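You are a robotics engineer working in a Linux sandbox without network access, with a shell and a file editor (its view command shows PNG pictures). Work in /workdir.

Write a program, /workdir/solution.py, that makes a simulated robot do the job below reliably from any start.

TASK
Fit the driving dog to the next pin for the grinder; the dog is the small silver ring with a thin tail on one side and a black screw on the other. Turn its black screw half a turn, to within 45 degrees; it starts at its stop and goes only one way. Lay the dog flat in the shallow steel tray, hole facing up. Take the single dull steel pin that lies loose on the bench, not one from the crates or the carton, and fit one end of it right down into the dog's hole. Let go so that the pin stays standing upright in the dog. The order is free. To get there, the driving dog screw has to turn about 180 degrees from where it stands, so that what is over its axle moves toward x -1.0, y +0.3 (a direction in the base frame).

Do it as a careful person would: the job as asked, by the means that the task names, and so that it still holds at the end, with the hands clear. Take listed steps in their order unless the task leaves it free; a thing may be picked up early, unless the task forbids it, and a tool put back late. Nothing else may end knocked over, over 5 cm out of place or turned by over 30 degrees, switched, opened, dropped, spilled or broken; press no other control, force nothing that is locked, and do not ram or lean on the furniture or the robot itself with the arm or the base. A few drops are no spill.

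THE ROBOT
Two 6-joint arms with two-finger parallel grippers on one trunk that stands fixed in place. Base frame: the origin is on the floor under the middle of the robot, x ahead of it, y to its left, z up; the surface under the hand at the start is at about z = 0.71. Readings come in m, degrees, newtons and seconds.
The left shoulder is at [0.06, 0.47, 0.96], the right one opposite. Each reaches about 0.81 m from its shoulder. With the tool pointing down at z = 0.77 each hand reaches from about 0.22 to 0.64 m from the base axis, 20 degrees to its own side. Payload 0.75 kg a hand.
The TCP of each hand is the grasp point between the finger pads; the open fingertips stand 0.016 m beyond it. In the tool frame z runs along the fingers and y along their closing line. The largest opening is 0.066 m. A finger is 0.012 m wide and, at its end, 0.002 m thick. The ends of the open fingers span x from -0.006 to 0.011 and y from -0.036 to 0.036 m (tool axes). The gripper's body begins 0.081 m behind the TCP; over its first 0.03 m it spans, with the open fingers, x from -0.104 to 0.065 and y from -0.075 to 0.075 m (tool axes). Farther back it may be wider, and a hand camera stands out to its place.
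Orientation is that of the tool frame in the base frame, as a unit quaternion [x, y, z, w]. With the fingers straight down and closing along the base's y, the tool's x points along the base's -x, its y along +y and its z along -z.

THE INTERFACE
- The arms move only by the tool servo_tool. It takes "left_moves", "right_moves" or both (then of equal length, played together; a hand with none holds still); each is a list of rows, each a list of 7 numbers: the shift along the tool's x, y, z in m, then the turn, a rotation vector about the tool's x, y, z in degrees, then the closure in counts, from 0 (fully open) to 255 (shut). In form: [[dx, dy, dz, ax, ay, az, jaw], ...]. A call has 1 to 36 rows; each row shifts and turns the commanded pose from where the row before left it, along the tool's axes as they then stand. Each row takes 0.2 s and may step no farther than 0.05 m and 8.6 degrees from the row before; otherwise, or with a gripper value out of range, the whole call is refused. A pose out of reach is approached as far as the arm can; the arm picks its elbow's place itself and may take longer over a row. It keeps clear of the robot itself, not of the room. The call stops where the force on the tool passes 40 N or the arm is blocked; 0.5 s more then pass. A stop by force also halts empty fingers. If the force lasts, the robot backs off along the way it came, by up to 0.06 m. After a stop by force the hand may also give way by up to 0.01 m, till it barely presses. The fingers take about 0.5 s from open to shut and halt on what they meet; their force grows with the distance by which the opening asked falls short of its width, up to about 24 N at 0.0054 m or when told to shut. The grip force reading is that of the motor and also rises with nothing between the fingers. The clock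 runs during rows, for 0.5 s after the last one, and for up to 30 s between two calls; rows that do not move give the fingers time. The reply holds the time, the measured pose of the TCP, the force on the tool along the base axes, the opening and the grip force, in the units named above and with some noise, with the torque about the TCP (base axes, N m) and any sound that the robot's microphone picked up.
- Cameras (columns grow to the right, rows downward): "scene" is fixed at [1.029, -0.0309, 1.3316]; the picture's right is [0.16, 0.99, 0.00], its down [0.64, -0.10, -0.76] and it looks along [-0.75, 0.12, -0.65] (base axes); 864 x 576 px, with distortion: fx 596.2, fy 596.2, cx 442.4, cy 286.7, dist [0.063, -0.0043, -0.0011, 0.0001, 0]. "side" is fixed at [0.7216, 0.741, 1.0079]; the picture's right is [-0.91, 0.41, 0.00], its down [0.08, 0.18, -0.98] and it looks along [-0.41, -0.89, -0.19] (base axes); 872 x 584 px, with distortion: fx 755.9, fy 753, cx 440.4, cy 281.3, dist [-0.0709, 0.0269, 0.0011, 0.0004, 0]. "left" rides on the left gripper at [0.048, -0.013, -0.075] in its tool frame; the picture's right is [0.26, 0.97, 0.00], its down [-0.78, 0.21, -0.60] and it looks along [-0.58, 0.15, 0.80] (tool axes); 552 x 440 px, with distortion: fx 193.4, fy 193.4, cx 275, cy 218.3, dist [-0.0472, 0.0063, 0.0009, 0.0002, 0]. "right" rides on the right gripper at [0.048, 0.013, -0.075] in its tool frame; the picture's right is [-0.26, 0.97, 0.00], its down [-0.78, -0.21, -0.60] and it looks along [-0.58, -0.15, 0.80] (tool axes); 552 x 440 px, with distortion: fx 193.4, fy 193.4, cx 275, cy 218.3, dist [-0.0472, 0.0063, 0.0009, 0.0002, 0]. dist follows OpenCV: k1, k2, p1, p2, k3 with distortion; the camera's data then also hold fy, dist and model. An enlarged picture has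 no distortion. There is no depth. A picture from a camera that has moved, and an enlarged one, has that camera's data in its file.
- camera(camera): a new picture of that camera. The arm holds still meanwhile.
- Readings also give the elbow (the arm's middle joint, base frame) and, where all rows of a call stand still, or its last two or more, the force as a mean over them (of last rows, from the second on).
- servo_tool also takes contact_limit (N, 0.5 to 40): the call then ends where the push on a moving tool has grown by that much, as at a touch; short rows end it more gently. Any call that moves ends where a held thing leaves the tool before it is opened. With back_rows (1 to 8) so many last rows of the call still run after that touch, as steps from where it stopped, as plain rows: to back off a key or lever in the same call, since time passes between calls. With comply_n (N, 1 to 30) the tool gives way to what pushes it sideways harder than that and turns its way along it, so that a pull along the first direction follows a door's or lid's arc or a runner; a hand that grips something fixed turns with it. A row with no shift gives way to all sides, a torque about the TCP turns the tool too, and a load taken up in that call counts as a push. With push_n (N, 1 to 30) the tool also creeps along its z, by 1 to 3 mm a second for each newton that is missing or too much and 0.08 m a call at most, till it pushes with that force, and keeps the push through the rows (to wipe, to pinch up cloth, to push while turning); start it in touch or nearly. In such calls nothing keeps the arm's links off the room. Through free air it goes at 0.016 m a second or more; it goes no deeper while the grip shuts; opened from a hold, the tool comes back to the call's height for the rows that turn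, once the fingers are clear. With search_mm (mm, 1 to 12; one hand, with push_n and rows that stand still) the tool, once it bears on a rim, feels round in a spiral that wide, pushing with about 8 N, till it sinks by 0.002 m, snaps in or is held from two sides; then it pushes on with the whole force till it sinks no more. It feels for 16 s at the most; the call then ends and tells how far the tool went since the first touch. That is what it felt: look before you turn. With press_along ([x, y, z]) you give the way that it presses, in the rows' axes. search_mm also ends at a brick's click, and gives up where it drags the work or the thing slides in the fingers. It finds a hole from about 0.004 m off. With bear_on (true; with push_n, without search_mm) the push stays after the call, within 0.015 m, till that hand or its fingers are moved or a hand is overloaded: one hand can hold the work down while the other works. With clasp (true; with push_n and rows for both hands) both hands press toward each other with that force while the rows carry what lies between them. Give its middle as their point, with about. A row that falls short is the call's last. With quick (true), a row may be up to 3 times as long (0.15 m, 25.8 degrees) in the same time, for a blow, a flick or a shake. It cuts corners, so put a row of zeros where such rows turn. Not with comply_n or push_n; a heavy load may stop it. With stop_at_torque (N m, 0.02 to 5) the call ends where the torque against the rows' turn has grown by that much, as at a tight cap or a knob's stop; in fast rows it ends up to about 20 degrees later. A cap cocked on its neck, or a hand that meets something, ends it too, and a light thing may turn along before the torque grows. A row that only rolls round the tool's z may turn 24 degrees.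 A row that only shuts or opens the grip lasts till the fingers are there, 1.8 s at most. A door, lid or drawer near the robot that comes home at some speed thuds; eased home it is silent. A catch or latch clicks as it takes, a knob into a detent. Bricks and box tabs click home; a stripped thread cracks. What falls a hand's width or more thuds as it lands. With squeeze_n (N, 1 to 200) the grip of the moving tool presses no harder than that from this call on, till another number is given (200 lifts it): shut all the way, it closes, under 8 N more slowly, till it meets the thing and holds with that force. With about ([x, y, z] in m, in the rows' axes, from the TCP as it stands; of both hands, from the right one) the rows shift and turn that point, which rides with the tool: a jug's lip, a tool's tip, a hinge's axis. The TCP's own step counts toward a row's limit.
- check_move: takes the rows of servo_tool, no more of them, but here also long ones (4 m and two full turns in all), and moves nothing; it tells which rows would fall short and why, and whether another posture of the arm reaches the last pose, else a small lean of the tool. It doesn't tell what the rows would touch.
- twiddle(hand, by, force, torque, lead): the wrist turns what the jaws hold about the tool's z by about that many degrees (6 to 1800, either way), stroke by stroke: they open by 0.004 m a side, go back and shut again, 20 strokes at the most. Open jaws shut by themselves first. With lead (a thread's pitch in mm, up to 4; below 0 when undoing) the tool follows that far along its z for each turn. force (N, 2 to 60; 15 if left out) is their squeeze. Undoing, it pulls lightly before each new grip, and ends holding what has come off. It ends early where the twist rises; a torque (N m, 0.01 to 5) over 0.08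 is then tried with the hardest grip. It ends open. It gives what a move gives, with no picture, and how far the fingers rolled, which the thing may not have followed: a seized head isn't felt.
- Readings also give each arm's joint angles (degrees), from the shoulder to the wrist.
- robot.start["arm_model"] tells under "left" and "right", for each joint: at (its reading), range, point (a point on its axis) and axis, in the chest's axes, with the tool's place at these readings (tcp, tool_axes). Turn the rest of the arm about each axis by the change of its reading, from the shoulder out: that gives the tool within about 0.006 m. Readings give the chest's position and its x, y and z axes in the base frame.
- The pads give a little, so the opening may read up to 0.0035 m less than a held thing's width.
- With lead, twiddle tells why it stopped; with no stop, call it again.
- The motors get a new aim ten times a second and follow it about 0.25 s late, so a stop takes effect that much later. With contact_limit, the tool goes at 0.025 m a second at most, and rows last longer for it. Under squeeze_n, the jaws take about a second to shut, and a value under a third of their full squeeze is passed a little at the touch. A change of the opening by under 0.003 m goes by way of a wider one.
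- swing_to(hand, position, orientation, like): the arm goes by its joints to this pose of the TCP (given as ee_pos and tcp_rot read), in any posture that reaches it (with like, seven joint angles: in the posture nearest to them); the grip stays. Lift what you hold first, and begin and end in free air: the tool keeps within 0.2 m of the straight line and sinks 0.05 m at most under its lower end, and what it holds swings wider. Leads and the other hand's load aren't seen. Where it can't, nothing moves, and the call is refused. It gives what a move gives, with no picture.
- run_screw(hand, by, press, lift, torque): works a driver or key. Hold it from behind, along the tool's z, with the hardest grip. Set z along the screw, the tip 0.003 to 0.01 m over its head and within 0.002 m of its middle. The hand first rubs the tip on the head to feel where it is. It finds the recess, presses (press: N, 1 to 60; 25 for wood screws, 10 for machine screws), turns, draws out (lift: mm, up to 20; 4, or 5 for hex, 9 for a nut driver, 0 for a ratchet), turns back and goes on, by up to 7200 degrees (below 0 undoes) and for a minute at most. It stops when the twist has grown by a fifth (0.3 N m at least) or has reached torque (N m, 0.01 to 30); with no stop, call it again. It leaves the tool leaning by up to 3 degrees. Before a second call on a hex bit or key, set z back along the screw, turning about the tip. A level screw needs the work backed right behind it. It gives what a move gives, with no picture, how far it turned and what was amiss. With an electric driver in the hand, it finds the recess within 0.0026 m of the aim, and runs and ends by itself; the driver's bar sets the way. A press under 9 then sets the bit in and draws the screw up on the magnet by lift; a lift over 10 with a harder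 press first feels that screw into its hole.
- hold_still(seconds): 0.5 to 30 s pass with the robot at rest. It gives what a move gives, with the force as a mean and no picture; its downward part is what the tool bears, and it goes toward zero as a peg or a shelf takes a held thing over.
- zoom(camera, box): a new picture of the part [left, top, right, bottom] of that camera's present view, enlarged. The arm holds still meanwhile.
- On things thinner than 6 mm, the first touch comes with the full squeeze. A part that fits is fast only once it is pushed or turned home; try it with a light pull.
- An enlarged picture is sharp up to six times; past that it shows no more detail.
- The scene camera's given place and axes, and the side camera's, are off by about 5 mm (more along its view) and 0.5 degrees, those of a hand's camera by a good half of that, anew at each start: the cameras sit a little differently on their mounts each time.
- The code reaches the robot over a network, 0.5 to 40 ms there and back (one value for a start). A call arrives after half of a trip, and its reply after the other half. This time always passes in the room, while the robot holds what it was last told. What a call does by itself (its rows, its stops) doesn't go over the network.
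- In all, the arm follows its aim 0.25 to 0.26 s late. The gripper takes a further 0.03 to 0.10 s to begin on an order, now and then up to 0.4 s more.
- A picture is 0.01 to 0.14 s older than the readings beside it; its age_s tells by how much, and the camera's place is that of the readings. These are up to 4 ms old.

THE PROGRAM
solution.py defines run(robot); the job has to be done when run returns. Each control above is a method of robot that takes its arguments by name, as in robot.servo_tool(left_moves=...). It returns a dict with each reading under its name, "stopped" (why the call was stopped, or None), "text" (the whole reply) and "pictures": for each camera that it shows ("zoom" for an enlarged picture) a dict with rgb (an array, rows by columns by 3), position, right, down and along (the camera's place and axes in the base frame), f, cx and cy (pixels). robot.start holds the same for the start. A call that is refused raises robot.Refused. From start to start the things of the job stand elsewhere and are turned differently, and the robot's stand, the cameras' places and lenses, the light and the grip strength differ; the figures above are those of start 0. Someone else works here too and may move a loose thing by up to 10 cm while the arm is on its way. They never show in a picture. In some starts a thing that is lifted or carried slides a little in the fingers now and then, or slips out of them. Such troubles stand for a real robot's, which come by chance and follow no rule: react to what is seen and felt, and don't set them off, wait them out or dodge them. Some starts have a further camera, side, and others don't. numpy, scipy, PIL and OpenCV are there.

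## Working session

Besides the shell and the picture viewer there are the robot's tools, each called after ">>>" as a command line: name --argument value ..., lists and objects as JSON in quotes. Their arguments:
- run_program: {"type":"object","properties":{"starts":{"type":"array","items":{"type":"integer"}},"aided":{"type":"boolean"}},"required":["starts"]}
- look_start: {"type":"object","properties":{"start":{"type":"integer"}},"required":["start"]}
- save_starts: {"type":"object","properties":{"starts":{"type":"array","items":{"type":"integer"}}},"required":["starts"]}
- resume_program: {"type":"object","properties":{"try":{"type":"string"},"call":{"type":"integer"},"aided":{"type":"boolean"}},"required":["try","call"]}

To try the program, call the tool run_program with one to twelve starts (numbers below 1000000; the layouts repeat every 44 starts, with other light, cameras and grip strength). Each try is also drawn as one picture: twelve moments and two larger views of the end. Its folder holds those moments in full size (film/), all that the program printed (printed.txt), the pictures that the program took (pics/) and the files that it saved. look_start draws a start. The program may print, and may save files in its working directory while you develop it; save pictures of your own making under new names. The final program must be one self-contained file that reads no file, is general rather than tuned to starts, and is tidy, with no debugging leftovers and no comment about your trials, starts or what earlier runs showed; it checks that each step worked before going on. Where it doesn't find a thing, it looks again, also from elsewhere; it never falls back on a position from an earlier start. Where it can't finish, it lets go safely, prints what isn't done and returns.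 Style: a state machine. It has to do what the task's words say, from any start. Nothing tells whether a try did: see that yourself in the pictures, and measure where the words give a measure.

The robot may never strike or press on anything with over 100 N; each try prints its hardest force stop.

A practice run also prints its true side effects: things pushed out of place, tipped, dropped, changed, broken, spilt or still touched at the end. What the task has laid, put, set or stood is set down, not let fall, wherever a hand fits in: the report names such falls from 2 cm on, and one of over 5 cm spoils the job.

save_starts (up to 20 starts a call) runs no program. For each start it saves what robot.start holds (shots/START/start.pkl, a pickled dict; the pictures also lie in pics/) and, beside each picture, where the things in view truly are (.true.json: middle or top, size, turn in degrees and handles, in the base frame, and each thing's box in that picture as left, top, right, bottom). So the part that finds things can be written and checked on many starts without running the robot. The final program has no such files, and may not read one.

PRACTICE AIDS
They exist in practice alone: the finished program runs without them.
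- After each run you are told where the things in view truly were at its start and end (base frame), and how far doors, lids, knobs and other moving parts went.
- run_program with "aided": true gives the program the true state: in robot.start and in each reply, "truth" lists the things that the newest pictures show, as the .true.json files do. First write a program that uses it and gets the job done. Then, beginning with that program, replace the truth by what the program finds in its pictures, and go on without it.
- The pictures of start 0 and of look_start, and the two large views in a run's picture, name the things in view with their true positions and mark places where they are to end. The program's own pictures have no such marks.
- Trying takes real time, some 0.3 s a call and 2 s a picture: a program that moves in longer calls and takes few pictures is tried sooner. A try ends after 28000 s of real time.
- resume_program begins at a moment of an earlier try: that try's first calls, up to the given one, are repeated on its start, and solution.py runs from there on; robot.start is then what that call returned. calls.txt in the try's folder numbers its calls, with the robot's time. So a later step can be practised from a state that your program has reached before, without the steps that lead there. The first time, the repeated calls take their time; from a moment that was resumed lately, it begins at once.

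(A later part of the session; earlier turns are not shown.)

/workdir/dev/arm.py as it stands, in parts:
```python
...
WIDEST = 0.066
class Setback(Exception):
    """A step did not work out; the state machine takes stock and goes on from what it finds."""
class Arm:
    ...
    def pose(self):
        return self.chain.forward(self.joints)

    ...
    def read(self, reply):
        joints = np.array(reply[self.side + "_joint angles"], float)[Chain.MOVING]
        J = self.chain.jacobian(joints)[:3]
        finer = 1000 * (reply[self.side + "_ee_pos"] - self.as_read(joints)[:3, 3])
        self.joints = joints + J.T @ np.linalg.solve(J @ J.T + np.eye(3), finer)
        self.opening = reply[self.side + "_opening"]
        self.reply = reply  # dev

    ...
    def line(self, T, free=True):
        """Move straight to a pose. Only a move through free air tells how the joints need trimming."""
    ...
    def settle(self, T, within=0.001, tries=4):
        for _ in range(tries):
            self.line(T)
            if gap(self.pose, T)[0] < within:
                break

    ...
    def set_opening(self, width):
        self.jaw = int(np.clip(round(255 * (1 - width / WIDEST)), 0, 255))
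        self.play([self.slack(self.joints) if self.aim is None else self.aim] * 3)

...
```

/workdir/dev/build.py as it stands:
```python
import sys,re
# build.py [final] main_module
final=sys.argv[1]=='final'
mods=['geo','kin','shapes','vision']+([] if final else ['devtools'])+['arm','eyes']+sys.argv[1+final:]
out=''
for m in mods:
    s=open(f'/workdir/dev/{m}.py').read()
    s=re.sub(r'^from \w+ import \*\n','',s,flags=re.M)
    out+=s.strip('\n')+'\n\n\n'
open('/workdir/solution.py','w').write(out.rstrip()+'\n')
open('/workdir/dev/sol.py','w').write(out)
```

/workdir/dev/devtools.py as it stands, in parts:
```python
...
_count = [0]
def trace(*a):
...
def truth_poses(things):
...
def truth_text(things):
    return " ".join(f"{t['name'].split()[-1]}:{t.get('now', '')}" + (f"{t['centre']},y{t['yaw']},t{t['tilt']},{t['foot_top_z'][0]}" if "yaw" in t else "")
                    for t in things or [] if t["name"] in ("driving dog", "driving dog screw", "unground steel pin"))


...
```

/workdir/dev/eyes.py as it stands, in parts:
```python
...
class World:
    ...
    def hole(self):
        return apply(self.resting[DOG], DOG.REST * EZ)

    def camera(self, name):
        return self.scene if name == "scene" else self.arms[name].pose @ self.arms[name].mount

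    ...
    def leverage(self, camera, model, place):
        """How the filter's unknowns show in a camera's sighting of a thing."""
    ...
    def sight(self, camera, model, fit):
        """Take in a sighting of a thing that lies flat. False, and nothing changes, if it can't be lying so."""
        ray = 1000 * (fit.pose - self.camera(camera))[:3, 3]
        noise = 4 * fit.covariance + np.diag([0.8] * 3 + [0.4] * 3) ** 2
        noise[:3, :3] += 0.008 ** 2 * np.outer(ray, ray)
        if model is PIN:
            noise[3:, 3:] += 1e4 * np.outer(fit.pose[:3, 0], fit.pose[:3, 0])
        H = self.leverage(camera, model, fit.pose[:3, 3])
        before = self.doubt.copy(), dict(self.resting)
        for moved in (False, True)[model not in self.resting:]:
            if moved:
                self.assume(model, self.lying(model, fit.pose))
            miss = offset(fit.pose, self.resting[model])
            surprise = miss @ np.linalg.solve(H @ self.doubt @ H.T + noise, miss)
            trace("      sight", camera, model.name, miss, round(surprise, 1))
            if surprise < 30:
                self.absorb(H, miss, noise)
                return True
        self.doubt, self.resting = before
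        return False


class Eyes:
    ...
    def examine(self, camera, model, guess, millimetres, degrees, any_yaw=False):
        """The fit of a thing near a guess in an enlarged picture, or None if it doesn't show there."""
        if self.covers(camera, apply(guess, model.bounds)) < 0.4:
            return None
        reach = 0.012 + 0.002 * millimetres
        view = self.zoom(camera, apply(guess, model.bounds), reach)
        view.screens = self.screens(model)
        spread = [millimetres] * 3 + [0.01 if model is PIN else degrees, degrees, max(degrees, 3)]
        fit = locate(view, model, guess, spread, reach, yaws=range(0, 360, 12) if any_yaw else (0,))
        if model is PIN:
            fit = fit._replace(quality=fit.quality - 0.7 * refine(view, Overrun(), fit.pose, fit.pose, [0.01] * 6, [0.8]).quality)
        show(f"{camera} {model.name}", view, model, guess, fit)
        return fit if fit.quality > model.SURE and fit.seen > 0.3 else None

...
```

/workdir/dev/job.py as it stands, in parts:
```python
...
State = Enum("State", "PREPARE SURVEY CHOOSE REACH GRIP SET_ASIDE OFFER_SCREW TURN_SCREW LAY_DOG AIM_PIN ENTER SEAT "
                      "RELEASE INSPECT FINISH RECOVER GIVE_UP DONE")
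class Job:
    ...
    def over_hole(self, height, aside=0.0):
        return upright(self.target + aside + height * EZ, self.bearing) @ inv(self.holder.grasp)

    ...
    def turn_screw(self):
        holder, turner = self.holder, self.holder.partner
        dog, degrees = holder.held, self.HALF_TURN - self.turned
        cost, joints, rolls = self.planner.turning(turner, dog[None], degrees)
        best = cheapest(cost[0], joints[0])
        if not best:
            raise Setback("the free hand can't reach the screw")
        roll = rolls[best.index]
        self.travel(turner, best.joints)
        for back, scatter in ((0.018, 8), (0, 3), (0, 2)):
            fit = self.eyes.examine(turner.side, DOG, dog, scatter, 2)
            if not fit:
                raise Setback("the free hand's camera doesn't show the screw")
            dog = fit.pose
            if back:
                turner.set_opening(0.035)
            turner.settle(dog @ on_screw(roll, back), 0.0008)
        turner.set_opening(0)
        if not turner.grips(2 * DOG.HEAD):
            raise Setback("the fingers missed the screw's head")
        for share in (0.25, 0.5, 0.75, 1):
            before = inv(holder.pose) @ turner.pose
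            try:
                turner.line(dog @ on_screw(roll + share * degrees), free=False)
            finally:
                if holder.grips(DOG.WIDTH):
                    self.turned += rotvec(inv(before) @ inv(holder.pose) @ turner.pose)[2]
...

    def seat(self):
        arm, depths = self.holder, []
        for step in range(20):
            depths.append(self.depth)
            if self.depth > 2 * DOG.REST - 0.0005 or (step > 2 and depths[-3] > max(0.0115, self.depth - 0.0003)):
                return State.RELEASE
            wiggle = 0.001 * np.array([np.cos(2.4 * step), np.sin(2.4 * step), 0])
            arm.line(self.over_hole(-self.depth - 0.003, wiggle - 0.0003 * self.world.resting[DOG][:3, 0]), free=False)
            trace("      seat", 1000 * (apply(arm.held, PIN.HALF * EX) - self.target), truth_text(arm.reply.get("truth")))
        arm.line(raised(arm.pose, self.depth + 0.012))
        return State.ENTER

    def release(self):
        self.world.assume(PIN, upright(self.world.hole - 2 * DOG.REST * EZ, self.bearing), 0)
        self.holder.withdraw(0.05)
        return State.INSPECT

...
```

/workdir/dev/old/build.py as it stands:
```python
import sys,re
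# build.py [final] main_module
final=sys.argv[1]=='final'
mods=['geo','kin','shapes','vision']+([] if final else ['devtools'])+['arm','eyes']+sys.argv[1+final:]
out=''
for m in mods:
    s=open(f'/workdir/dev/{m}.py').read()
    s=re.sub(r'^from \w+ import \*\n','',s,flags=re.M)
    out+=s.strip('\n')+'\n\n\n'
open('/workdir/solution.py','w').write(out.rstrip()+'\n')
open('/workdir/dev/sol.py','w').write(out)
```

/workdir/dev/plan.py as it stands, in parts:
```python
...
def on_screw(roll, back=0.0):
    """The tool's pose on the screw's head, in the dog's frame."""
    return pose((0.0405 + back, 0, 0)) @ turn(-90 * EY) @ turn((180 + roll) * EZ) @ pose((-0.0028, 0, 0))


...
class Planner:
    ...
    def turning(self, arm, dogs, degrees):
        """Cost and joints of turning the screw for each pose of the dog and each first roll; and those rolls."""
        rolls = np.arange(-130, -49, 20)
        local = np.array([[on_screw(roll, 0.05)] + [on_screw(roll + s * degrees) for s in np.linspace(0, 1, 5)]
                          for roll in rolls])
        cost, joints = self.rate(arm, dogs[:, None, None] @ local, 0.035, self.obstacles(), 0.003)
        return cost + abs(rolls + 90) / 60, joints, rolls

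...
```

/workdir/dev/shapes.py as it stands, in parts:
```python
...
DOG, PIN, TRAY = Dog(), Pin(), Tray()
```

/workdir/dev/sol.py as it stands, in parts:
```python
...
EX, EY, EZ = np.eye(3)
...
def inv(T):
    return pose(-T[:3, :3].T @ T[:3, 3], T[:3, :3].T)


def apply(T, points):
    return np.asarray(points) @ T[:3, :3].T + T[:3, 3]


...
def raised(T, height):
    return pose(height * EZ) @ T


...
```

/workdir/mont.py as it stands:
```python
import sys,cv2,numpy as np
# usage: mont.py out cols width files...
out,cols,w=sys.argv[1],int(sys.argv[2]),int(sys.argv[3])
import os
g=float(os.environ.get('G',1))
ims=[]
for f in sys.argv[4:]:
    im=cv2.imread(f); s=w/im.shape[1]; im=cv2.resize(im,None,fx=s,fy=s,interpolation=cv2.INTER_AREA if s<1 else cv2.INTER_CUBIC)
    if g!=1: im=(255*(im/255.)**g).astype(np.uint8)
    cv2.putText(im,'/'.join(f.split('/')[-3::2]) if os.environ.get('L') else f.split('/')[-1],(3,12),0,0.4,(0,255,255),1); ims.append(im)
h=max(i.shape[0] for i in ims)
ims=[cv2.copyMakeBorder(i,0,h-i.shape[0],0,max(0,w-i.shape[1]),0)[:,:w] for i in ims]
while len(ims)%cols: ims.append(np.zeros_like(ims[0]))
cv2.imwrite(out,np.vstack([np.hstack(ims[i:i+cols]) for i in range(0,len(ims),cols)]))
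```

```bash
cd /workdir; cut -c1-210 runs/024_start28/out.txt
```

```text
== PREPARE t=0 {} [0.0659, 0.0659] screw:0.0 dog:[0.369, 0.015, 0.717],y104.0,t0,0.71 pin:[0.328, -0.134, 0.716],y39.0,t0,0.71
  [1] fingers q=0.84 seen=1.00 off [-0.4  1.5 -2.3  0.1  0.  -0. ]
  [2] fingers q=0.68 seen=1.00 off [ 0.9  0.9 -1.2  0.  -0.   0.4]
== SURVEY t=0 {} [0.0659, 0.0659] screw:0.0 dog:[0.369, 0.015, 0.717],y104.0,t0,0.71 pin:[0.328, -0.134, 0.716],y39.0,t0,0.71
   candidate tray 0.74 [549.5 -19.5 735. ] 67.5
  [3] scene tray q=0.72 seen=1.00 off [ 0.1  1.   2.8 -0.9 -0.2  0.5]
      sight scene tray [ 0.    0.   -2.77  0.88  0.22 -0.  ] 1.2
   candidate dog 0.6 [363.   28.5 717. ] 104.0
  [4] scene dog q=0.75 seen=1.00 off [-0.8  0.3 -2.  -0.   0.2  0.3]
      sight scene dog [ 0.    0.    2.16  0.02 -0.18 -0.  ] 0.1
   candidate pin 0.65 [ 328.  -135.5  716. ] 39.0
  [5] scene pin q=0.78 seen=1.00 off [-5.7 -1.2 -5.9 -0.8  1.   0.1]
      sight scene pin [ 0.    0.    6.02  0.78 -0.96  0.  ] 1.2
  [6] left tray q=0.72 seen=0.85 off [ -6.9  12.  -22.2   2.5   1.2  -1.7]
      sight left tray [  6.94 -12.05  22.15  -2.49  -1.18   1.69] 4.2
  [7] right tray q=0.59 seen=0.47 off [  8.6   6.6 -19.7  -1.1  -1.3   2.7]
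      sight right tray [-8.63 -6.59 19.72  1.14  1.26 -2.72] 10.1
== CHOOSE t=0 {'tray': [563.0, -9.0, 733.0, 68], 'dog': [379.0, 32.0, 715.0, 105], 'pin': [343.0, -133.0, 714.0, 39]} [0.0659, 0.0659] screw:0.0 dog:[0.369, 0.015, 0.717],y104.0,t0,0.71 pin:[0.328, -0.134, 0.71
== REACH t=0 {'tray': [563.0, -9.0, 733.0, 68], 'dog': [379.0, 32.0, 715.0, 105], 'pin': [343.0, -133.0, 714.0, 39]} [0.0659, 0.0659] screw:0.0 dog:[0.369, 0.015, 0.717],y104.0,t0,0.71 pin:[0.328, -0.134, 0.716
   pick right dog True 5.9 [ 45.71  45.86  77.56  35.21  46.38 -83.06] [ 0.5   0.   -0.87] [-2.33  0.   12.48]
   travel left [10.  5. 85.  0. 85.  0.] miss [ 0.11  0.16 -0.22  0.    0.15 -0.1 ]
   travel right [ 45.71  45.86  77.56  35.21  46.38 -83.06] miss [ 0.01 -0.33  0.3  -0.2  -0.22  0.16]
  [8] right dog q=0.72 seen=1.00 off [-19.8   4.2   3.7  -1.5  -1.7   0.9]
      sight right dog [19.83 -4.2  -3.72  1.5   1.75 -0.87] 18.2
== GRIP t=24 {'tray': [557.0, -8.0, 734.0, 68], 'dog': [371.0, 33.0, 716.0, 105], 'pin': [336.0, -132.0, 715.0, 39]} [0.0659, 0.0659] screw:0.0 dog:[0.369, 0.015, 0.717],y104.0,t0,0.71 pin:[0.328, -0.134, 0.716
  [9] right dog q=0.71 seen=1.00 off [-1.   0.   3.2 -0.1 -1.6  0. ]
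      sight right dog [ 0.97 -0.01 -3.2   0.05  1.6  -0.03] 8.0
   at [-0.48 -0.92 -1.87 -0.15 -0.01  0.16]
  [10] right dog q=0.75 seen=0.93 off [ 0.6  0.9  1.5  0.3 -1.7  0. ]
== CHOOSE t=37 {'tray': [555.0, -8.0, 734.0, 68], 'pin': [333.0, -130.0, 715.0, 39]} [0.0659, 0.0331] screw:0.0 dog:[0.369, 0.015, 0.753],y105.0,t0,0.746 pin:[0.328, -0.134, 0.716],y39.0,t0,0.71
== OFFER_SCREW t=37 {'tray': [555.0, -8.0, 734.0, 68], 'pin': [333.0, -130.0, 715.0, 39]} [0.0659, 0.0331] screw:0.0 dog:[0.369, 0.015, 0.753],y105.0,t0,0.746 pin:[0.328, -0.134, 0.716],y39.0,t0,0.71
   travel right [  45.86   45.19  100.33   99.35   38.04 -135.1 ] miss [ 0.08  0.31 -0.2   0.14 -0.22  0.  ]
  [11] right dog q=0.74 seen=0.93 off [-0.   0.   0.1  0.1 -0.2 -0. ]
   meeting [360.24   0.39 756.71] [0.   0.91 0.42]
== TURN_SCREW t=44 {'tray': [555.0, -8.0, 734.0, 68], 'pin': [333.0, -130.0, 715.0, 39]} [0.0659, 0.0331] screw:0.0 dog:[0.361, -0.017, 0.751],y89.0,t25,0.73 pin:[0.328, -0.134, 0.716],y39.0,t0,0.71
   travel left [ 35.11  40.93 114.5  -71.55 -52.29 115.99] miss [ 0.21 -0.23 -0.   -0.05  0.18  0.21]
  [12] left dog q=0.66 seen=0.94 off [ 6.3 -4.1  4.3  0.9  0.1 -0.7]
  [13] left dog q=0.55 seen=0.94 off [1.3 1.8 1.5 1.9 0.3 3.4]
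  [14] left dog q=0.44 seen=0.95 off [0.7 1.2 0.6 2.2 0.6 3.8]
   turned 44.7 0.0115 0.0328 screw:45.0 dog:[0.36, -0.015, 0.751],y88.0,t31,0.728 pin:[0.328, -0.134, 0.716],y39.0,t0,0.71
   turned 89.2 0.0115 0.0328 screw:89.7 dog:[0.36, -0.015, 0.75],y90.0,t34,0.725 pin:[0.328, -0.134, 0.716],y39.0,t0,0.71
   turned 134.2 0.0115 0.0328 screw:136.5 dog:[0.361, -0.016, 0.751],y93.0,t31,0.727 pin:[0.328, -0.134, 0.716],y39.0,t0,0.71
   turned 180.1 0.0112 0.0328 screw:181.8 dog:[0.361, -0.016, 0.751],y93.0,t31,0.728 pin:[0.328, -0.134, 0.716],y39.0,t0,0.71
== CHOOSE t=88 {'tray': [555.0, -8.0, 734.0, 68], 'pin': [333.0, -130.0, 715.0, 39]} [0.0659, 0.0328] screw:181.9 dog:[0.361, -0.016, 0.752],y93.0,t31,0.729 pin:[0.328, -0.134, 0.716],y39.0,t0,0.71
== LAY_DOG t=88 {'tray': [555.0, -8.0, 734.0, 68], 'pin': [333.0, -130.0, 715.0, 39]} [0.0659, 0.0328] screw:181.9 dog:[0.361, -0.016, 0.752],y93.0,t31,0.729 pin:[0.328, -0.134, 0.716],y39.0,t0,0.71
   travel left [10.  5. 85.  0. 85.  0.] miss [-0.07 -0.    0.29  0.17  0.09 -0.1 ]
  [15] right dog q=0.76 seen=0.94 off [-0.  -0.5 -0.5  5.2 -0.3  3.3]
   berth [-35.  12. -15.] -45.0
   travel right [  47.49   57.91   55.3   162.23  -45.51 -144.65] miss [ 0.13 -0.08 -0.31  0.17 -0.47 -0.05]
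  [16] right tray q=0.66 seen=0.65 off [-2.2 -7.   0.6 -0.7 -1.3  0.2]
      sight right tray [ 2.16  6.95 -0.56  0.75  1.31 -0.15] 9.4
  [17] right dog q=0.74 seen=0.94 off [ 0.1 -0.  -0.  -0.1 -0.2 -0. ]
  [18] right dog q=0.67 seen=0.93 off [-0.1  0.   0.   0.1  0.2  0. ]
   put [-0.86 -1.66 -3.39 -0.3   0.07  0.16]
  [19] right dog q=0.76 seen=1.00 off [ 1.4 -0.6  3.2 -0.  -0.5  0. ]
      sight right dog [-1.4   0.58 -3.2   0.01  0.54 -0.04] 4.2
== CHOOSE t=120 {'tray': [548.0, -9.0, 734.0, 67], 'pin': [325.0, -129.0, 715.0, 38], 'dog': [527.0, -35.0, 719.0, 22]} [0.0659, 0.0659] screw:181.9 dog:[0.513, -0.045, 0.721],y23.0,t0,0.714 pin:[0.328, -0.134,
== REACH t=120 {'tray': [548.0, -9.0, 734.0, 67], 'pin': [325.0, -129.0, 715.0, 38], 'dog': [527.0, -35.0, 719.0, 22]} [0.0659, 0.0659] screw:181.9 dog:[0.513, -0.045, 0.721],y23.0,t0,0.714 pin:[0.328, -0.134, 
   pick right pin True 6.5 [50.48 47.84 68.57  1.04 85.17  9.32] [-0.37  0.   -0.93] [-2.31  0.   10.52]
   travel right [50.48 47.84 68.57  1.04 85.17  9.32] miss [ 0.06  0.03  0.09 -0.13  0.22  0.08]
  [20] right pin q=0.86 seen=1.00 off [ 5.5 -0.7 -0.5  0.2 -0.2 -0. ]
      sight right pin [-5.51  0.7   0.46 -0.16  0.21  0.  ] 9.0
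== GRIP t=130 {'tray': [550.0, -8.0, 734.0, 67], 'pin': [330.0, -129.0, 715.0, 38], 'dog': [529.0, -35.0, 719.0, 22]} [0.0659, 0.0659] screw:181.9 dog:[0.513, -0.045, 0.721],y23.0,t0,0.714 pin:[0.328, -0.134, 0
  [21] right pin q=0.77 seen=1.00 off [ 0.2  0.5  0.4  0.3 -0.3 -0. ]
      sight right pin [-0.2  -0.49 -0.42 -0.27  0.34  0.02] 0.6
   at [ 0.16  0.22 -0.93  0.03  0.12  0.05]
  [22] right pin q=0.91 seen=0.86 off [-1.  -1.1  0.1  1.3 -1.7 -0.4]
== CHOOSE t=139 {'tray': [550.0, -8.0, 734.0, 67], 'dog': [529.0, -35.0, 719.0, 22]} [0.0659, 0.0112] screw:181.9 dog:[0.513, -0.045, 0.721],y23.0,t0,0.714 pin:[0.328, -0.135, 0.754],y38.0,t1,0.747
== AIM_PIN t=139 {'tray': [550.0, -8.0, 734.0, 67], 'dog': [529.0, -35.0, 719.0, 22]} [0.0659, 0.0112] screw:181.9 dog:[0.513, -0.045, 0.721],y23.0,t0,0.714 pin:[0.328, -0.135, 0.754],y38.0,t1,0.747
   travel right [ 44.07  42.94  96.43  -2.82 -25.36  -1.51] miss [ 0.12 -0.21  0.04  0.03  0.46  0.11]
   travel left [46.14 28.93 92.61 -0.91 38.   -2.07] miss [ 0.12 -0.07 -0.13 -0.    0.07  0.17]
  [23] left tray q=0.80 seen=0.72 off [ 7.6 -7.5  1.3  0.3 -1.  -0.2]
      sight left tray [-7.55  7.55 -1.32 -0.3   1.05  0.24] 13.0
  [24] left dog q=0.71 seen=1.00 off [ 1.8 -0.7  1.5 -0.1  0.4  0.7]
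      sight left dog [-1.76  0.7  -1.52  0.06 -0.37 -0.71] 4.6
  [25] right pin q=0.63 seen=0.84 off [ 0.5  0.3 -1.6  1.6 -1.9  0. ]
== ENTER t=155 {'tray': [550.0, -10.0, 734.0, 68], 'dog': [530.0, -37.0, 719.0, 23]} [0.0659, 0.0112] screw:181.9 dog:[0.513, -0.045, 0.721],y23.0,t0,0.714 pin:[0.532, -0.042, 0.83],y52.0,t88,0.755
  [26] scene stick q=0.73 seen=0.82 off [ 3.3 -6.  -3.8 -2.5  3.2 -0. ]
  [27] scene ring q=0.83 seen=0.80 off [-1.3  0.4 -0.3  0.  -0.  -0.2]
  [28] left stick q=0.77 seen=0.34 off [ 4.8 -4.8 -1.7 -3.9  2.7  0. ]
  [29] left ring q=0.69 seen=1.00 off [ 0.5 -0.4  0.4 -0.1  0.2  0.3]
  [30] right stick q=0.75 seen=0.40 off [-0.6 -0.2  1.2 -0.6  0.9 -0. ]
  [31] right ring q=0.81 seen=0.50 off [-4.7  7.   4.5  0.6 -0.5 -0. ]
   gauge [-1.6  -9.69 10.87] expected [-2.04 -0.38 12.27] residuals [ 0.2  -0.85  0.07 -0.11  0.25  0.46] lean [4.06 2.9 ] [-0.21 -0.15 -0.12]
  [32] scene stick q=0.69 seen=0.92 off [  2.1  -9.8 -10.1   0.1   4.4   0. ]
  [33] scene ring q=0.77 seen=0.89 off [-1.3  0.4 -0.2  0.  -0.1 -0.1]
  [34] left stick q=0.80 seen=0.35 off [ 0.  -9.  -2.1 -0.6 -0.3  0. ]
  [35] left ring q=0.72 seen=0.97 off [ 0.2 -0.2  0.3 -0.   0.2  0.2]
  [36] right stick q=0.72 seen=0.42 off [-1.9 -1.   1.  -0.3  0.5  0. ]
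  [37] right ring q=0.75 seen=0.52 off [-4.6  7.6  5.1  0.5 -0.6 11.7]
   gauge [ 0.08 -0.83 10.93] expected [-0.35  9.15 13.64] residuals [ 0.17 -0.13  0.1  -0.02  0.25  0.11] lean [0.38 0.02] [-0.04 -0.02 -0.03]
   crept 18 [ 0.09 -0.02] [ 0.02  0.48 -0.08 -0.02 -0.09  0.02]
   dipped [-0.3  -0.48 -1.37] screw:181.9 dog:[0.513, -0.045, 0.721],y23.0,t0,0.714 pin:[0.528, -0.038, 0.802],y94.0,t90,0.727
== SEAT t=206 {'tray': [550.0, -10.0, 734.0, 68], 'dog': [530.0, -37.0, 719.0, 23]} [0.0659, 0.0112] screw:181.9 dog:[0.513, -0.045, 0.721],y23.0,t0,0.714 pin:[0.528, -0.038, 0.802],y94.0,t90,0.727
      seat [-0.51  1.17 -3.88] screw:181.9 dog:[0.513, -0.045, 0.721],y22.0,t0,0.714 pin:[0.527, -0.037, 0.799],y172.0,t90,0.724
      seat [-0.32  1.38 -3.96] screw:181.9 dog:[0.513, -0.045, 0.721],y22.0,t0,0.714 pin:[0.528, -0.037, 0.799],y-165.0,t91,0.724
      seat [-0.1   1.45 -3.9 ] screw:181.9 dog:[0.513, -0.044, 0.721],y22.0,t0,0.714 pin:[0.528, -0.037, 0.799],y-170.0,t91,0.724
      seat [ 0.62  1.84 -3.98] screw:181.9 dog:[0.513, -0.044, 0.721],y22.0,t0,0.714 pin:[0.528, -0.037, 0.799],y-166.0,t91,0.724
      seat [ 0.2   1.73 -3.92] screw:181.9 dog:[0.514, -0.044, 0.721],y22.0,t0,0.714 pin:[0.528, -0.037, 0.799],y-154.0,t91,0.724
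      seat [ 0.56  1.57 -3.88] screw:181.9 dog:[0.514, -0.044, 0.721],y22.0,t0,0.714 pin:[0.528, -0.037, 0.799],y-148.0,t91,0.724
      seat [ 0.81  1.46 -3.84] screw:181.9 dog:[0.514, -0.044, 0.721],y22.0,t0,0.714 pin:[0.528, -0.037, 0.799],y-176.0,t91,0.724
      seat [ 0.9   1.17 -3.88] screw:181.9 dog:[0.514, -0.044, 0.721],y22.0,t0,0.714 pin:[0.528, -0.038, 0.799],y-157.0,t91,0.724
      seat [ 1.22  1.36 -4.12] screw:181.9 dog:[0.514, -0.044, 0.721],y22.0,t0,0.714 pin:[0.529, -0.037, 0.799],y-166.0,t91,0.724
      seat [-2.03  0.14 -7.98] screw:181.9 dog:[0.511, -0.044, 0.721],y22.0,t0,0.714 pin:[0.526, -0.038, 0.795],y153.0,t90,0.72
      seat [ 0.28  0.61 -7.02] screw:181.9 dog:[0.513, -0.044, 0.721],y21.0,t0,0.714 pin:[0.528, -0.038, 0.796],y-160.0,t91,0.721
      seat [ 0.23  1.89 -6.61] screw:181.9 dog:[0.514, -0.043, 0.721],y22.0,t0,0.714 pin:[0.528, -0.037, 0.796],y-172.0,t91,0.721
      seat [-1.16 -0.24 -9.35] screw:181.9 dog:[0.512, -0.044, 0.721],y21.0,t0,0.714 pin:[0.527, -0.039, 0.794],y179.0,t90,0.719
      seat [ -0.66  -0.11 -13.22] screw:181.9 dog:[0.513, -0.044, 0.721],y21.0,t0,0.714 pin:[0.527, -0.038, 0.79],y160.0,t90,0.715
      seat [  0.78   1.16 -13.9 ] screw:181.9 dog:[0.514, -0.043, 0.721],y20.0,t0,0.714 pin:[0.528, -0.038, 0.789],y-161.0,t91,0.714
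== RELEASE t=226 {'tray': [550.0, -10.0, 734.0, 68], 'dog': [530.0, -37.0, 719.0, 23]} [0.0659, 0.0112] screw:181.9 dog:[0.514, -0.043, 0.721],y20.0,t0,0.714 pin:[0.528, -0.038, 0.789],y-161.0,t91,0.714
== INSPECT t=230 {'tray': [550.0, -10.0, 734.0, 68], 'dog': [530.0, -37.0, 719.0, 23], 'pin': [530.0, -37.0, 787.0, -137]} [0.0659, 0.0659] screw:181.9 dog:[0.514, -0.043, 0.721],y20.0,t0,0.714 pin:[0.529, -0.0
  [38] scene stick q=0.76 seen=0.94 off [-1.6  1.1  1.8  0.3  1.7 -0. ]
  [39] scene ring q=0.80 seen=0.90 off [-0.4  1.4 -1.1  0.1 -0.2 -2.3]
  [40] left stick q=0.74 seen=0.87 off [ 5.8 -3.6 -0.1  0.3  0.7 -0. ]
  [41] left ring q=0.66 seen=0.93 off [ 1.8  0.   0.1 -0.5  0.2 -1.8]
  [42] right stick q=0.73 seen=0.89 off [-5.6  8.   4.4  1.1 -0.4  0. ]
  [43] right ring q=0.54 seen=0.87 off [-5.1  9.2  6.2  0.5 -0.  -0.9]
   gauge [  0.78  -0.28 136.44] expected [  0.   0. 136.] residuals [ 0.17  0.74  0.65  0.07  2.5  -2.16] lean [ 0.64 -0.28] [-0.02 -0.01 -0.01]
== FINISH t=230 {'tray': [550.0, -10.0, 734.0, 68], 'dog': [530.0, -37.0, 719.0, 23], 'pin': [530.0, -37.0, 787.0, -137]} [0.0659, 0.0659] screw:181.9 dog:[0.514, -0.043, 0.721],y20.0,t0,0.714 pin:[0.529, -0.03
bias [array([-0.82, -0.82,  1.41,  2.71, -2.04,  0.18]), array([-1.2 ,  0.15, -0.46,  3.1 ,  0.48,  0.49])] 0.7087328476423538
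   travel left [10.  5. 85.  0. 85.  0.] miss [ 0.01  0.25  0.18 -0.09 -0.04 -0.  ]
   travel right [10.  5. 85.  0. 85.  0.] miss [ 0.03  0.66  0.02 -0.09 -0.12 -0.1 ]
```

View /workdir/runs/024_start28/film.png

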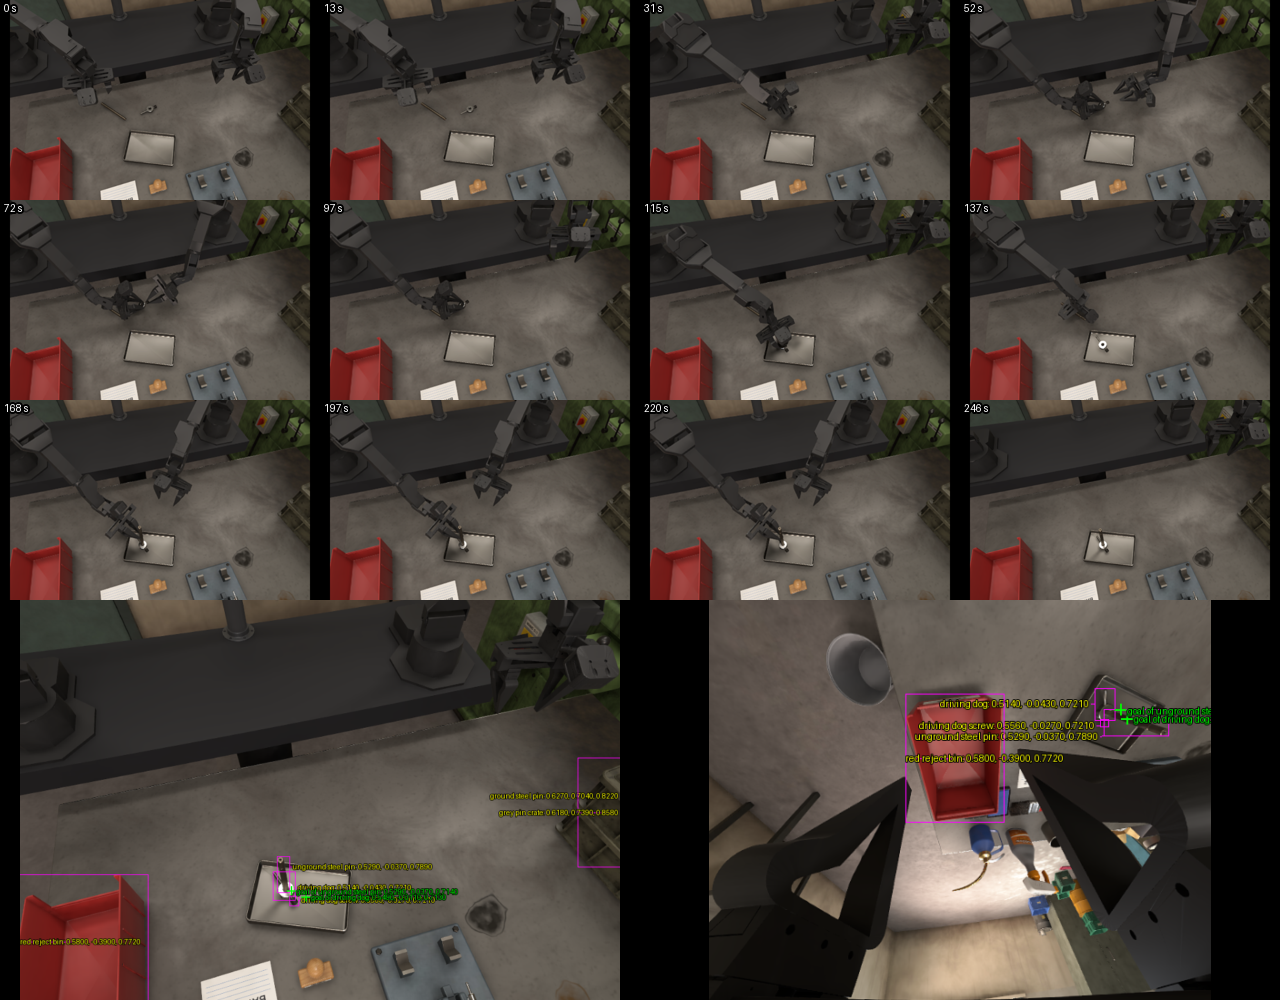

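```bash
cd /workdir; python3 mont.py pics/a.png 3 520 runs/024_start28/v/0{11,12,13,14,15,31}*.jpg runs/024_start1/v/0{12,13,14}*.jpg; grep -A9 TURN_SCREW runs/024_start1/out.txt | cut -c1-150; grep -A30 "== ENTER" runs/024_start1/out.txt | cut -c1-150
```

```text
== TURN_SCREW t=44 {'tray': [615.0, -309.0, 734.0, 142], 'pin': [374.0, -309.0, 715.0, 45]} [0.066, 0.033] screw:0.0 dog:[0.493, -0.156, 0.773],y110.0
   travel left [ 47.46  50.77  81.76 -53.57 -25.58 131.06] miss [ 0.18 -0.53  0.2  -0.04  0.06  0.04]
  [12] left dog q=0.46 seen=0.88 off [31.3 10.2 -5.6 -0.4  1.3  4.3]
  [13] left dog q=0.51 seen=0.93 off [-1.2 -1.6  3.4 -0.8  0.9 -0.9]
  [14] left dog q=0.59 seen=0.91 off [ 0.1 -0.4  1.5 -0.  -0.2  0.4]
   turned 44.5 0.0112 0.033 screw:45.6 dog:[0.495, -0.156, 0.775],y110.0,t23,0.755 pin:[0.382, -0.31, 0.716],y-135.0,t0,0.71
   turned 89.8 0.0112 0.033 screw:91.0 dog:[0.496, -0.156, 0.775],y110.0,t23,0.755 pin:[0.382, -0.31, 0.716],y-135.0,t0,0.71
   turned 135.2 0.0112 0.033 screw:136.7 dog:[0.495, -0.156, 0.775],y110.0,t23,0.755 pin:[0.382, -0.31, 0.716],y-135.0,t0,0.71
   turned 179.7 0.0112 0.033 screw:181.3 dog:[0.495, -0.156, 0.775],y109.0,t23,0.755 pin:[0.382, -0.31, 0.716],y-135.0,t0,0.71
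== CHOOSE t=94 {'tray': [615.0, -309.0, 734.0, 142], 'pin': [374.0, -309.0, 715.0, 45]} [0.066, 0.033] screw:181.3 dog:[0.495, -0.155, 0.775],y109.0,t
== ENTER t=158 {'tray': [615.0, -312.0, 734.0, 142], 'dog': [575.0, -281.0, 719.0, 81]} [0.066, 0.0112] screw:181.3 dog:[0.579, -0.297, 0.721],y81.0,t
  [26] scene stick q=0.87 seen=0.43 off [-1.8  0.7 -0.  -0.7  0.8 -0. ]
  [27] scene ring q=0.74 seen=0.93 off [ 0.4  0.2  1.8  0.2 -0.3 -0. ]
  [28] left stick q=0.96 seen=0.35 off [ 3.2 -2.9 -2.1 -1.7  1.5 -0. ]
  [29] left ring q=0.71 seen=0.98 off [ 1.8 -2.6 -1.4 -0.4  0.5 -0.4]
  [30] right stick q=0.91 seen=0.42 off [ 0.2  0.1  0.   0.   0.2 -0. ]
  [31] right ring q=0.71 seen=0.88 off [ 0.4 -0.2 -0.1  0.2 -0.1 -0.1]
   gauge [-2.42 -0.59 14.9 ] expected [-0.37 -0.2  13.82] residuals [ 0.1  -0.26  0.    0.01  0.24  0.25] lean [2.39 0.52] [-0.01 -0.   -0.  ]
  [32] scene stick q=0.94 seen=0.45 off [-3.7 -0.  -0.   0.1  0.5  0. ]
  [33] scene ring q=0.73 seen=0.92 off [ 0.4  0.1  1.9  0.2 -0.2 -0. ]
  [34] left stick q=0.96 seen=0.35 off [ 0.8 -4.3 -2.2 -0.4 -0.1 -0. ]
  [35] left ring q=0.70 seen=0.97 off [ 1.9 -2.9 -1.4 -0.5  0.5 -0.3]
  [36] right stick q=0.87 seen=0.42 off [-0.4 -0.   0.2  0.   0.3  0. ]
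  [37] right ring q=0.71 seen=0.88 off [ 0.4  0.1  0.4  0.2 -0.1 -0.2]
   gauge [ 0.33  0.56 14.13] expected [ 2.82  0.87 13.09] residuals [ 0.02  0.73  0.15 -0.18 -0.08 -0.32] lean [ 0.09 -0.11] [-0. -0. -0.]
   crept 1 [0.05 0.09] [-0.02  0.35  0.02  0.04 -0.12  0.01]
   dipped [-1.54 -0.27 -3.22] screw:181.3 dog:[0.578, -0.297, 0.721],y81.0,t0,0.714 pin:[0.579, -0.28, 0.8],y-49.0,t90,0.725
== SEAT t=176 {'tray': [615.0, -312.0, 734.0, 142], 'dog': [575.0, -281.0, 719.0, 81]} [0.066, 0.0112] screw:181.3 dog:[0.578, -0.297, 0.721],y81.0,t0
      seat [ 1.1  -0.57 -6.28] screw:181.3 dog:[0.58, -0.297, 0.721],y82.0,t0,0.714 pin:[0.581, -0.281, 0.797],y6.0,t91,0.722
      seat [ 1.01  0.43 -7.1 ] screw:181.3 dog:[0.58, -0.297, 0.721],y82.0,t0,0.714 pin:[0.58, -0.28, 0.796],y-6.0,t91,0.721
      seat [ 1.62  0.26 -7.22] screw:181.3 dog:[0.58, -0.297, 0.721],y83.0,t0,0.714 pin:[0.581, -0.28, 0.796],y3.0,t91,0.721
      seat [ 2.4   0.77 -7.1 ] screw:181.3 dog:[0.581, -0.296, 0.721],y83.0,t0,0.714 pin:[0.582, -0.28, 0.796],y7.0,t91,0.721
      seat [-0.01 -0.78 -9.24] screw:181.3 dog:[0.579, -0.297, 0.721],y83.0,t0,0.714 pin:[0.579, -0.281, 0.794],y-4.0,t91,0.719
      seat [ -0.57  -0.68 -13.13] screw:181.3 dog:[0.579, -0.298, 0.721],y83.0,t0,0.714 pin:[0.579, -0.281, 0.79],y1.0,t91,0.715
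      seat [  1.37   0.68 -13.79] screw:181.3 dog:[0.58, -0.296, 0.721],y84.0,t0,0.714 pin:[0.581, -0.28, 0.789],y9.0,t91,0.714
== RELEASE t=185 {'tray': [615.0, -312.0, 734.0, 142], 'dog': [575.0, -281.0, 719.0, 81]} [0.066, 0.0112] screw:181.3 dog:[0.58, -0.296, 0.721],y84.0,
== INSPECT t=190 {'tray': [615.0, -312.0, 734.0, 142], 'dog': [575.0, -281.0, 719.0, 81], 'pin': [575.0, -281.0, 787.0, -159]} [0.066, 0.066] screw:18
  [38] scene stick q=0.85 seen=0.94 off [-1.7  1.1 -0.6  0.2  1.1 -0. ]
  [39] scene ring q=0.79 seen=0.90 off [ 1.3  1.1  1.9  0.2 -0.1  3.1]
  [40] left stick q=0.78 seen=0.88 off [ 6.2 -5.5 -1.5 -2.  -0.5  0. ]
  [41] left ring q=0.62 seen=0.93 off [ 2.8 -2.3 -1.9 -0.5  0.4  2.9]
```

View /workdir/pics/a.png

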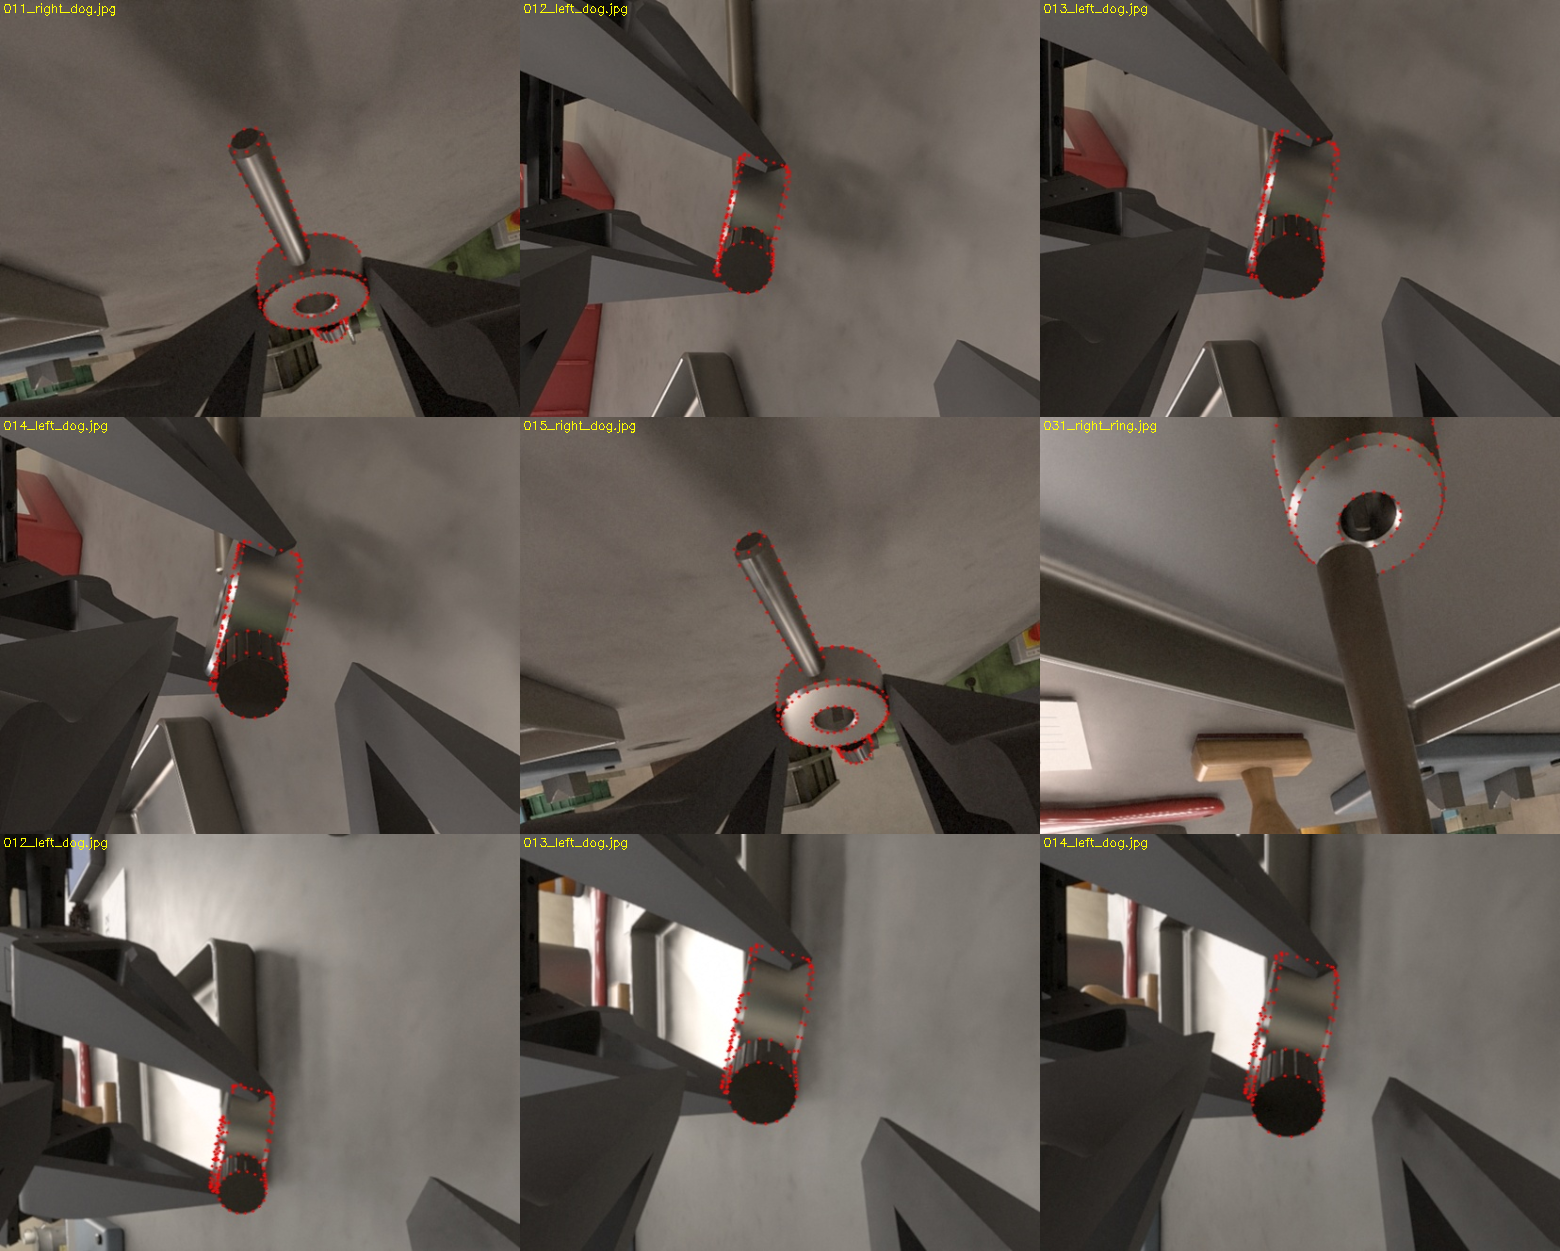

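```bash
cd /workdir; head -32 runs/024_start1/out.txt | cut -c1-150; cd dev; python3 - <<'E'
s=open('plan.py').read()
s=s.replace('''        local = np.array([[on_screw(roll, 0.05)] + [on_screw(roll + s * degrees) for s in np.linspace(0, 1, 5)]
                          for roll in rolls])''','''        local = np.array([[on_screw(roll + 90, 0.06), on_screw(roll + 45, 0.02)]
                          + [on_screw(roll + s * degrees) for s in np.linspace(0, 1, 5)] for roll in rolls])''')
open('plan.py','w').write(s)
s=open('job.py').read()
a=s.index("        for back, scatter in"); b=s.index("        turner.set_opening(0)\n")
s=s[:a]+'''        for scatter, stance, opening in (((18, 3), on_screw(roll + 90, 0.02), WIDEST), ((3, 1.5), on_screw(roll, 0.02), 0.035),
                                         ((2, 0.2), on_screw(roll), 0.035), ((1, 0.2), on_screw(roll), 0)):
            fit = self.eyes.examine(turner.side, DOG, dog, *scatter)
            if fit:
                dog = fit.pose
            elif turner.opening > 0.05:
                raise Setback("the free hand's camera doesn't show the screw")
            turner.settle(dog @ stance, 0.0015 if opening else 0.0007)
            turner.set_opening(opening)
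'''+s[b+len("        turner.set_opening(0)\n"):]
a=s.index("    def seat(self):"); b=s.index("    def release(self):")
s=s[:a]+'''    def seat(self):
        """Wiggle the pin down, bearing away from the screw, whose tip stands into the hole."""
        arm, stalls = self.holder, 0
        for step in range(20):
            before = self.depth
            if before > 2 * DOG.REST - 0.0005 or (before > 0.0115 and stalls > 1):
                return State.RELEASE
            urge = min(1 + stalls / 2, 3)
            aside = 0.0007 * np.array([np.cos(2.4 * step), np.sin(2.4 * step), 0]) - 0.001 * urge * self.world.resting[DOG][:3, 0]
            arm.line(self.over_hole(-before - 0.0035 * urge, aside), free=False)
            stalls = stalls + 1 if self.depth < before + 0.0005 else 0
            trace("      seat", 1000 * (apply(arm.held, PIN.HALF * EX) - self.target), truth_text(arm.reply.get("truth")))
        arm.line(raised(arm.pose, self.depth + 0.012))
        return State.ENTER

'''+s[b:]
open('job.py','w').write(s)
s=open('eyes.py').read()
s=s.replace("degrees, max(degrees, 3)]","degrees, 3 if model in self.world.resting or any_yaw else degrees]")
s=s.replace('''        H = self.leverage(camera, model, fit.pose[:3, 3])
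''','''        H = self.leverage(camera, model, fit.pose[:3, 3])
        record(self, camera, model, fit)
''')
open('eyes.py','w').write(s)
E
cat >> devtools.py <<'E'


_sights = []


def record(world, camera, model, fit):
    arm = world.arms.get(camera)
    r = world.arms["left"].reply
    _sights.append(dict(camera=camera, model=model.name, rel=inv(world.camera(camera)) @ fit.pose, q=fit.quality, seen=fit.seen, cov=fit.covariance,
                        joints=arm and arm.joints.copy(), mount=arm and arm.mount.copy(), load=arm and arm.load and arm.load.name,
                        truth=truth_poses(r.get("truth")).get(model.name), n=_count[0]))
    _pickle.dump(_sights, open("sights.pkl", "wb"))
E
python3 build.py plan job
```

```text
== PREPARE t=0 {} [0.066, 0.066] screw:0.0 dog:[0.483, -0.126, 0.717],y100.0,t0,0.71 pin:[0.382, -0.31, 0.716],y-135.0,t0,0.71
  [1] fingers q=0.77 seen=1.00 off [ 0.9  0.7  3.2  0.2 -0.  -0.3]
  [2] fingers q=0.81 seen=1.00 off [ 4.5 -1.3  0.1 -0.1 -0.   0. ]
== SURVEY t=0 {} [0.066, 0.066] screw:0.0 dog:[0.483, -0.126, 0.717],y100.0,t0,0.71 pin:[0.382, -0.31, 0.716],y-135.0,t0,0.71
   candidate tray 0.7 [ 621.5 -308.5  735. ] 141.0
  [3] scene tray q=0.74 seen=1.00 off [-4.4 -1.2 -6.8 -0.4  0.1  0.5]
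      sight scene tray [ 0.    0.    6.79  0.37 -0.14  0.  ] 0.5
   candidate dog 0.57 [ 475.5 -105.5  717. ] 104.0
  [4] scene dog q=0.70 seen=1.00 off [-0.2 -0.9 -0.4 -0.  -0.3 -4. ]
      sight scene dog [ 0.    0.    0.16  0.01  0.34 -0.  ] 0.1
   candidate pin 0.69 [ 376.5 -308.5  716. ] 45.0
  [5] scene pin q=0.70 seen=1.00 off [-2.6  1.6 -2.9 -0.8  0.8  0.8]
      sight scene pin [ 0.    0.    2.76  0.8  -0.79  0.  ] 0.9
  [6] left tray q=0.00 seen=0.07 off [0. 0. 0. 0. 0. 0.]
  [7] right tray q=0.81 seen=1.00 off [-2.3  0.1 -3.6  4.6  0.3 -4.5]
      sight right tray [ 2.27 -0.07  3.59 -4.61 -0.28  4.5 ] 6.6
== CHOOSE t=0 {'tray': [617.0, -309.0, 735.0, 142], 'dog': [475.0, -108.0, 717.0, 100], 'pin': [377.0, -308.0, 716.0, 45]} [0.066, 0.066] screw:0.0 do
== REACH t=0 {'tray': [617.0, -309.0, 735.0, 142], 'dog': [475.0, -108.0, 717.0, 100], 'pin': [377.0, -308.0, 716.0, 45]} [0.066, 0.066] screw:0.0 dog
   pick right dog True 4.3 [ 25.02  41.92  82.61  41.38  50.97 -94.25] [ 0.5   0.   -0.87] [-2.33  0.   12.48]
   travel left [10.  5. 85.  0. 85.  0.] miss [ 0.11  0.    0.1  -0.19 -0.    0.2 ]
   travel right [ 25.02  41.92  82.61  41.38  50.97 -94.25] miss [-0.01 -0.31  0.07  0.03  0.02  0.15]
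  [8] right dog q=0.66 seen=1.00 off [-1.1  1.4  0.3  0.6 -0.3 -0.3]
      sight right dog [ 1.14 -1.41 -0.35 -0.61  0.33  0.27] 0.8
== GRIP t=25 {'tray': [616.0, -309.0, 735.0, 142], 'dog': [474.0, -108.0, 717.0, 100], 'pin': [376.0, -309.0, 716.0, 45]} [0.066, 0.066] screw:0.0 dog
  [9] right dog q=0.62 seen=1.00 off [-0.8  0.5 -0.8  0.7 -0.4 -0. ]
      sight right dog [ 0.78 -0.52  0.76 -0.69  0.41  0.02] 1.5
   at [ 0.01 -0.75  0.43 -0.07  0.11  0.01]
  [10] right dog q=0.73 seen=0.93 off [-0.2  0.7 -0.1  1.  -0.5  0.2]
== CHOOSE t=39 {'tray': [615.0, -309.0, 734.0, 142], 'pin': [374.0, -309.0, 715.0, 45]} [0.066, 0.033] screw:0.0 dog:[0.481, -0.126, 0.754],y100.0,t0,
== OFFER_SCREW t=39 {'tray': [615.0, -309.0, 734.0, 142], 'pin': [374.0, -309.0, 715.0, 45]} [0.066, 0.033] screw:0.0 dog:[0.481, -0.126, 0.754],y100.
   travel right [  17.89   52.59   75.82   64.53   67.84 -121.05] miss [ 0.01  0.11 -0.14 -0.23  0.14  0.25]
  [11] right dog q=0.73 seen=0.93 off [-0.   0.1 -0.1 -0.  -0.   0. ]
```

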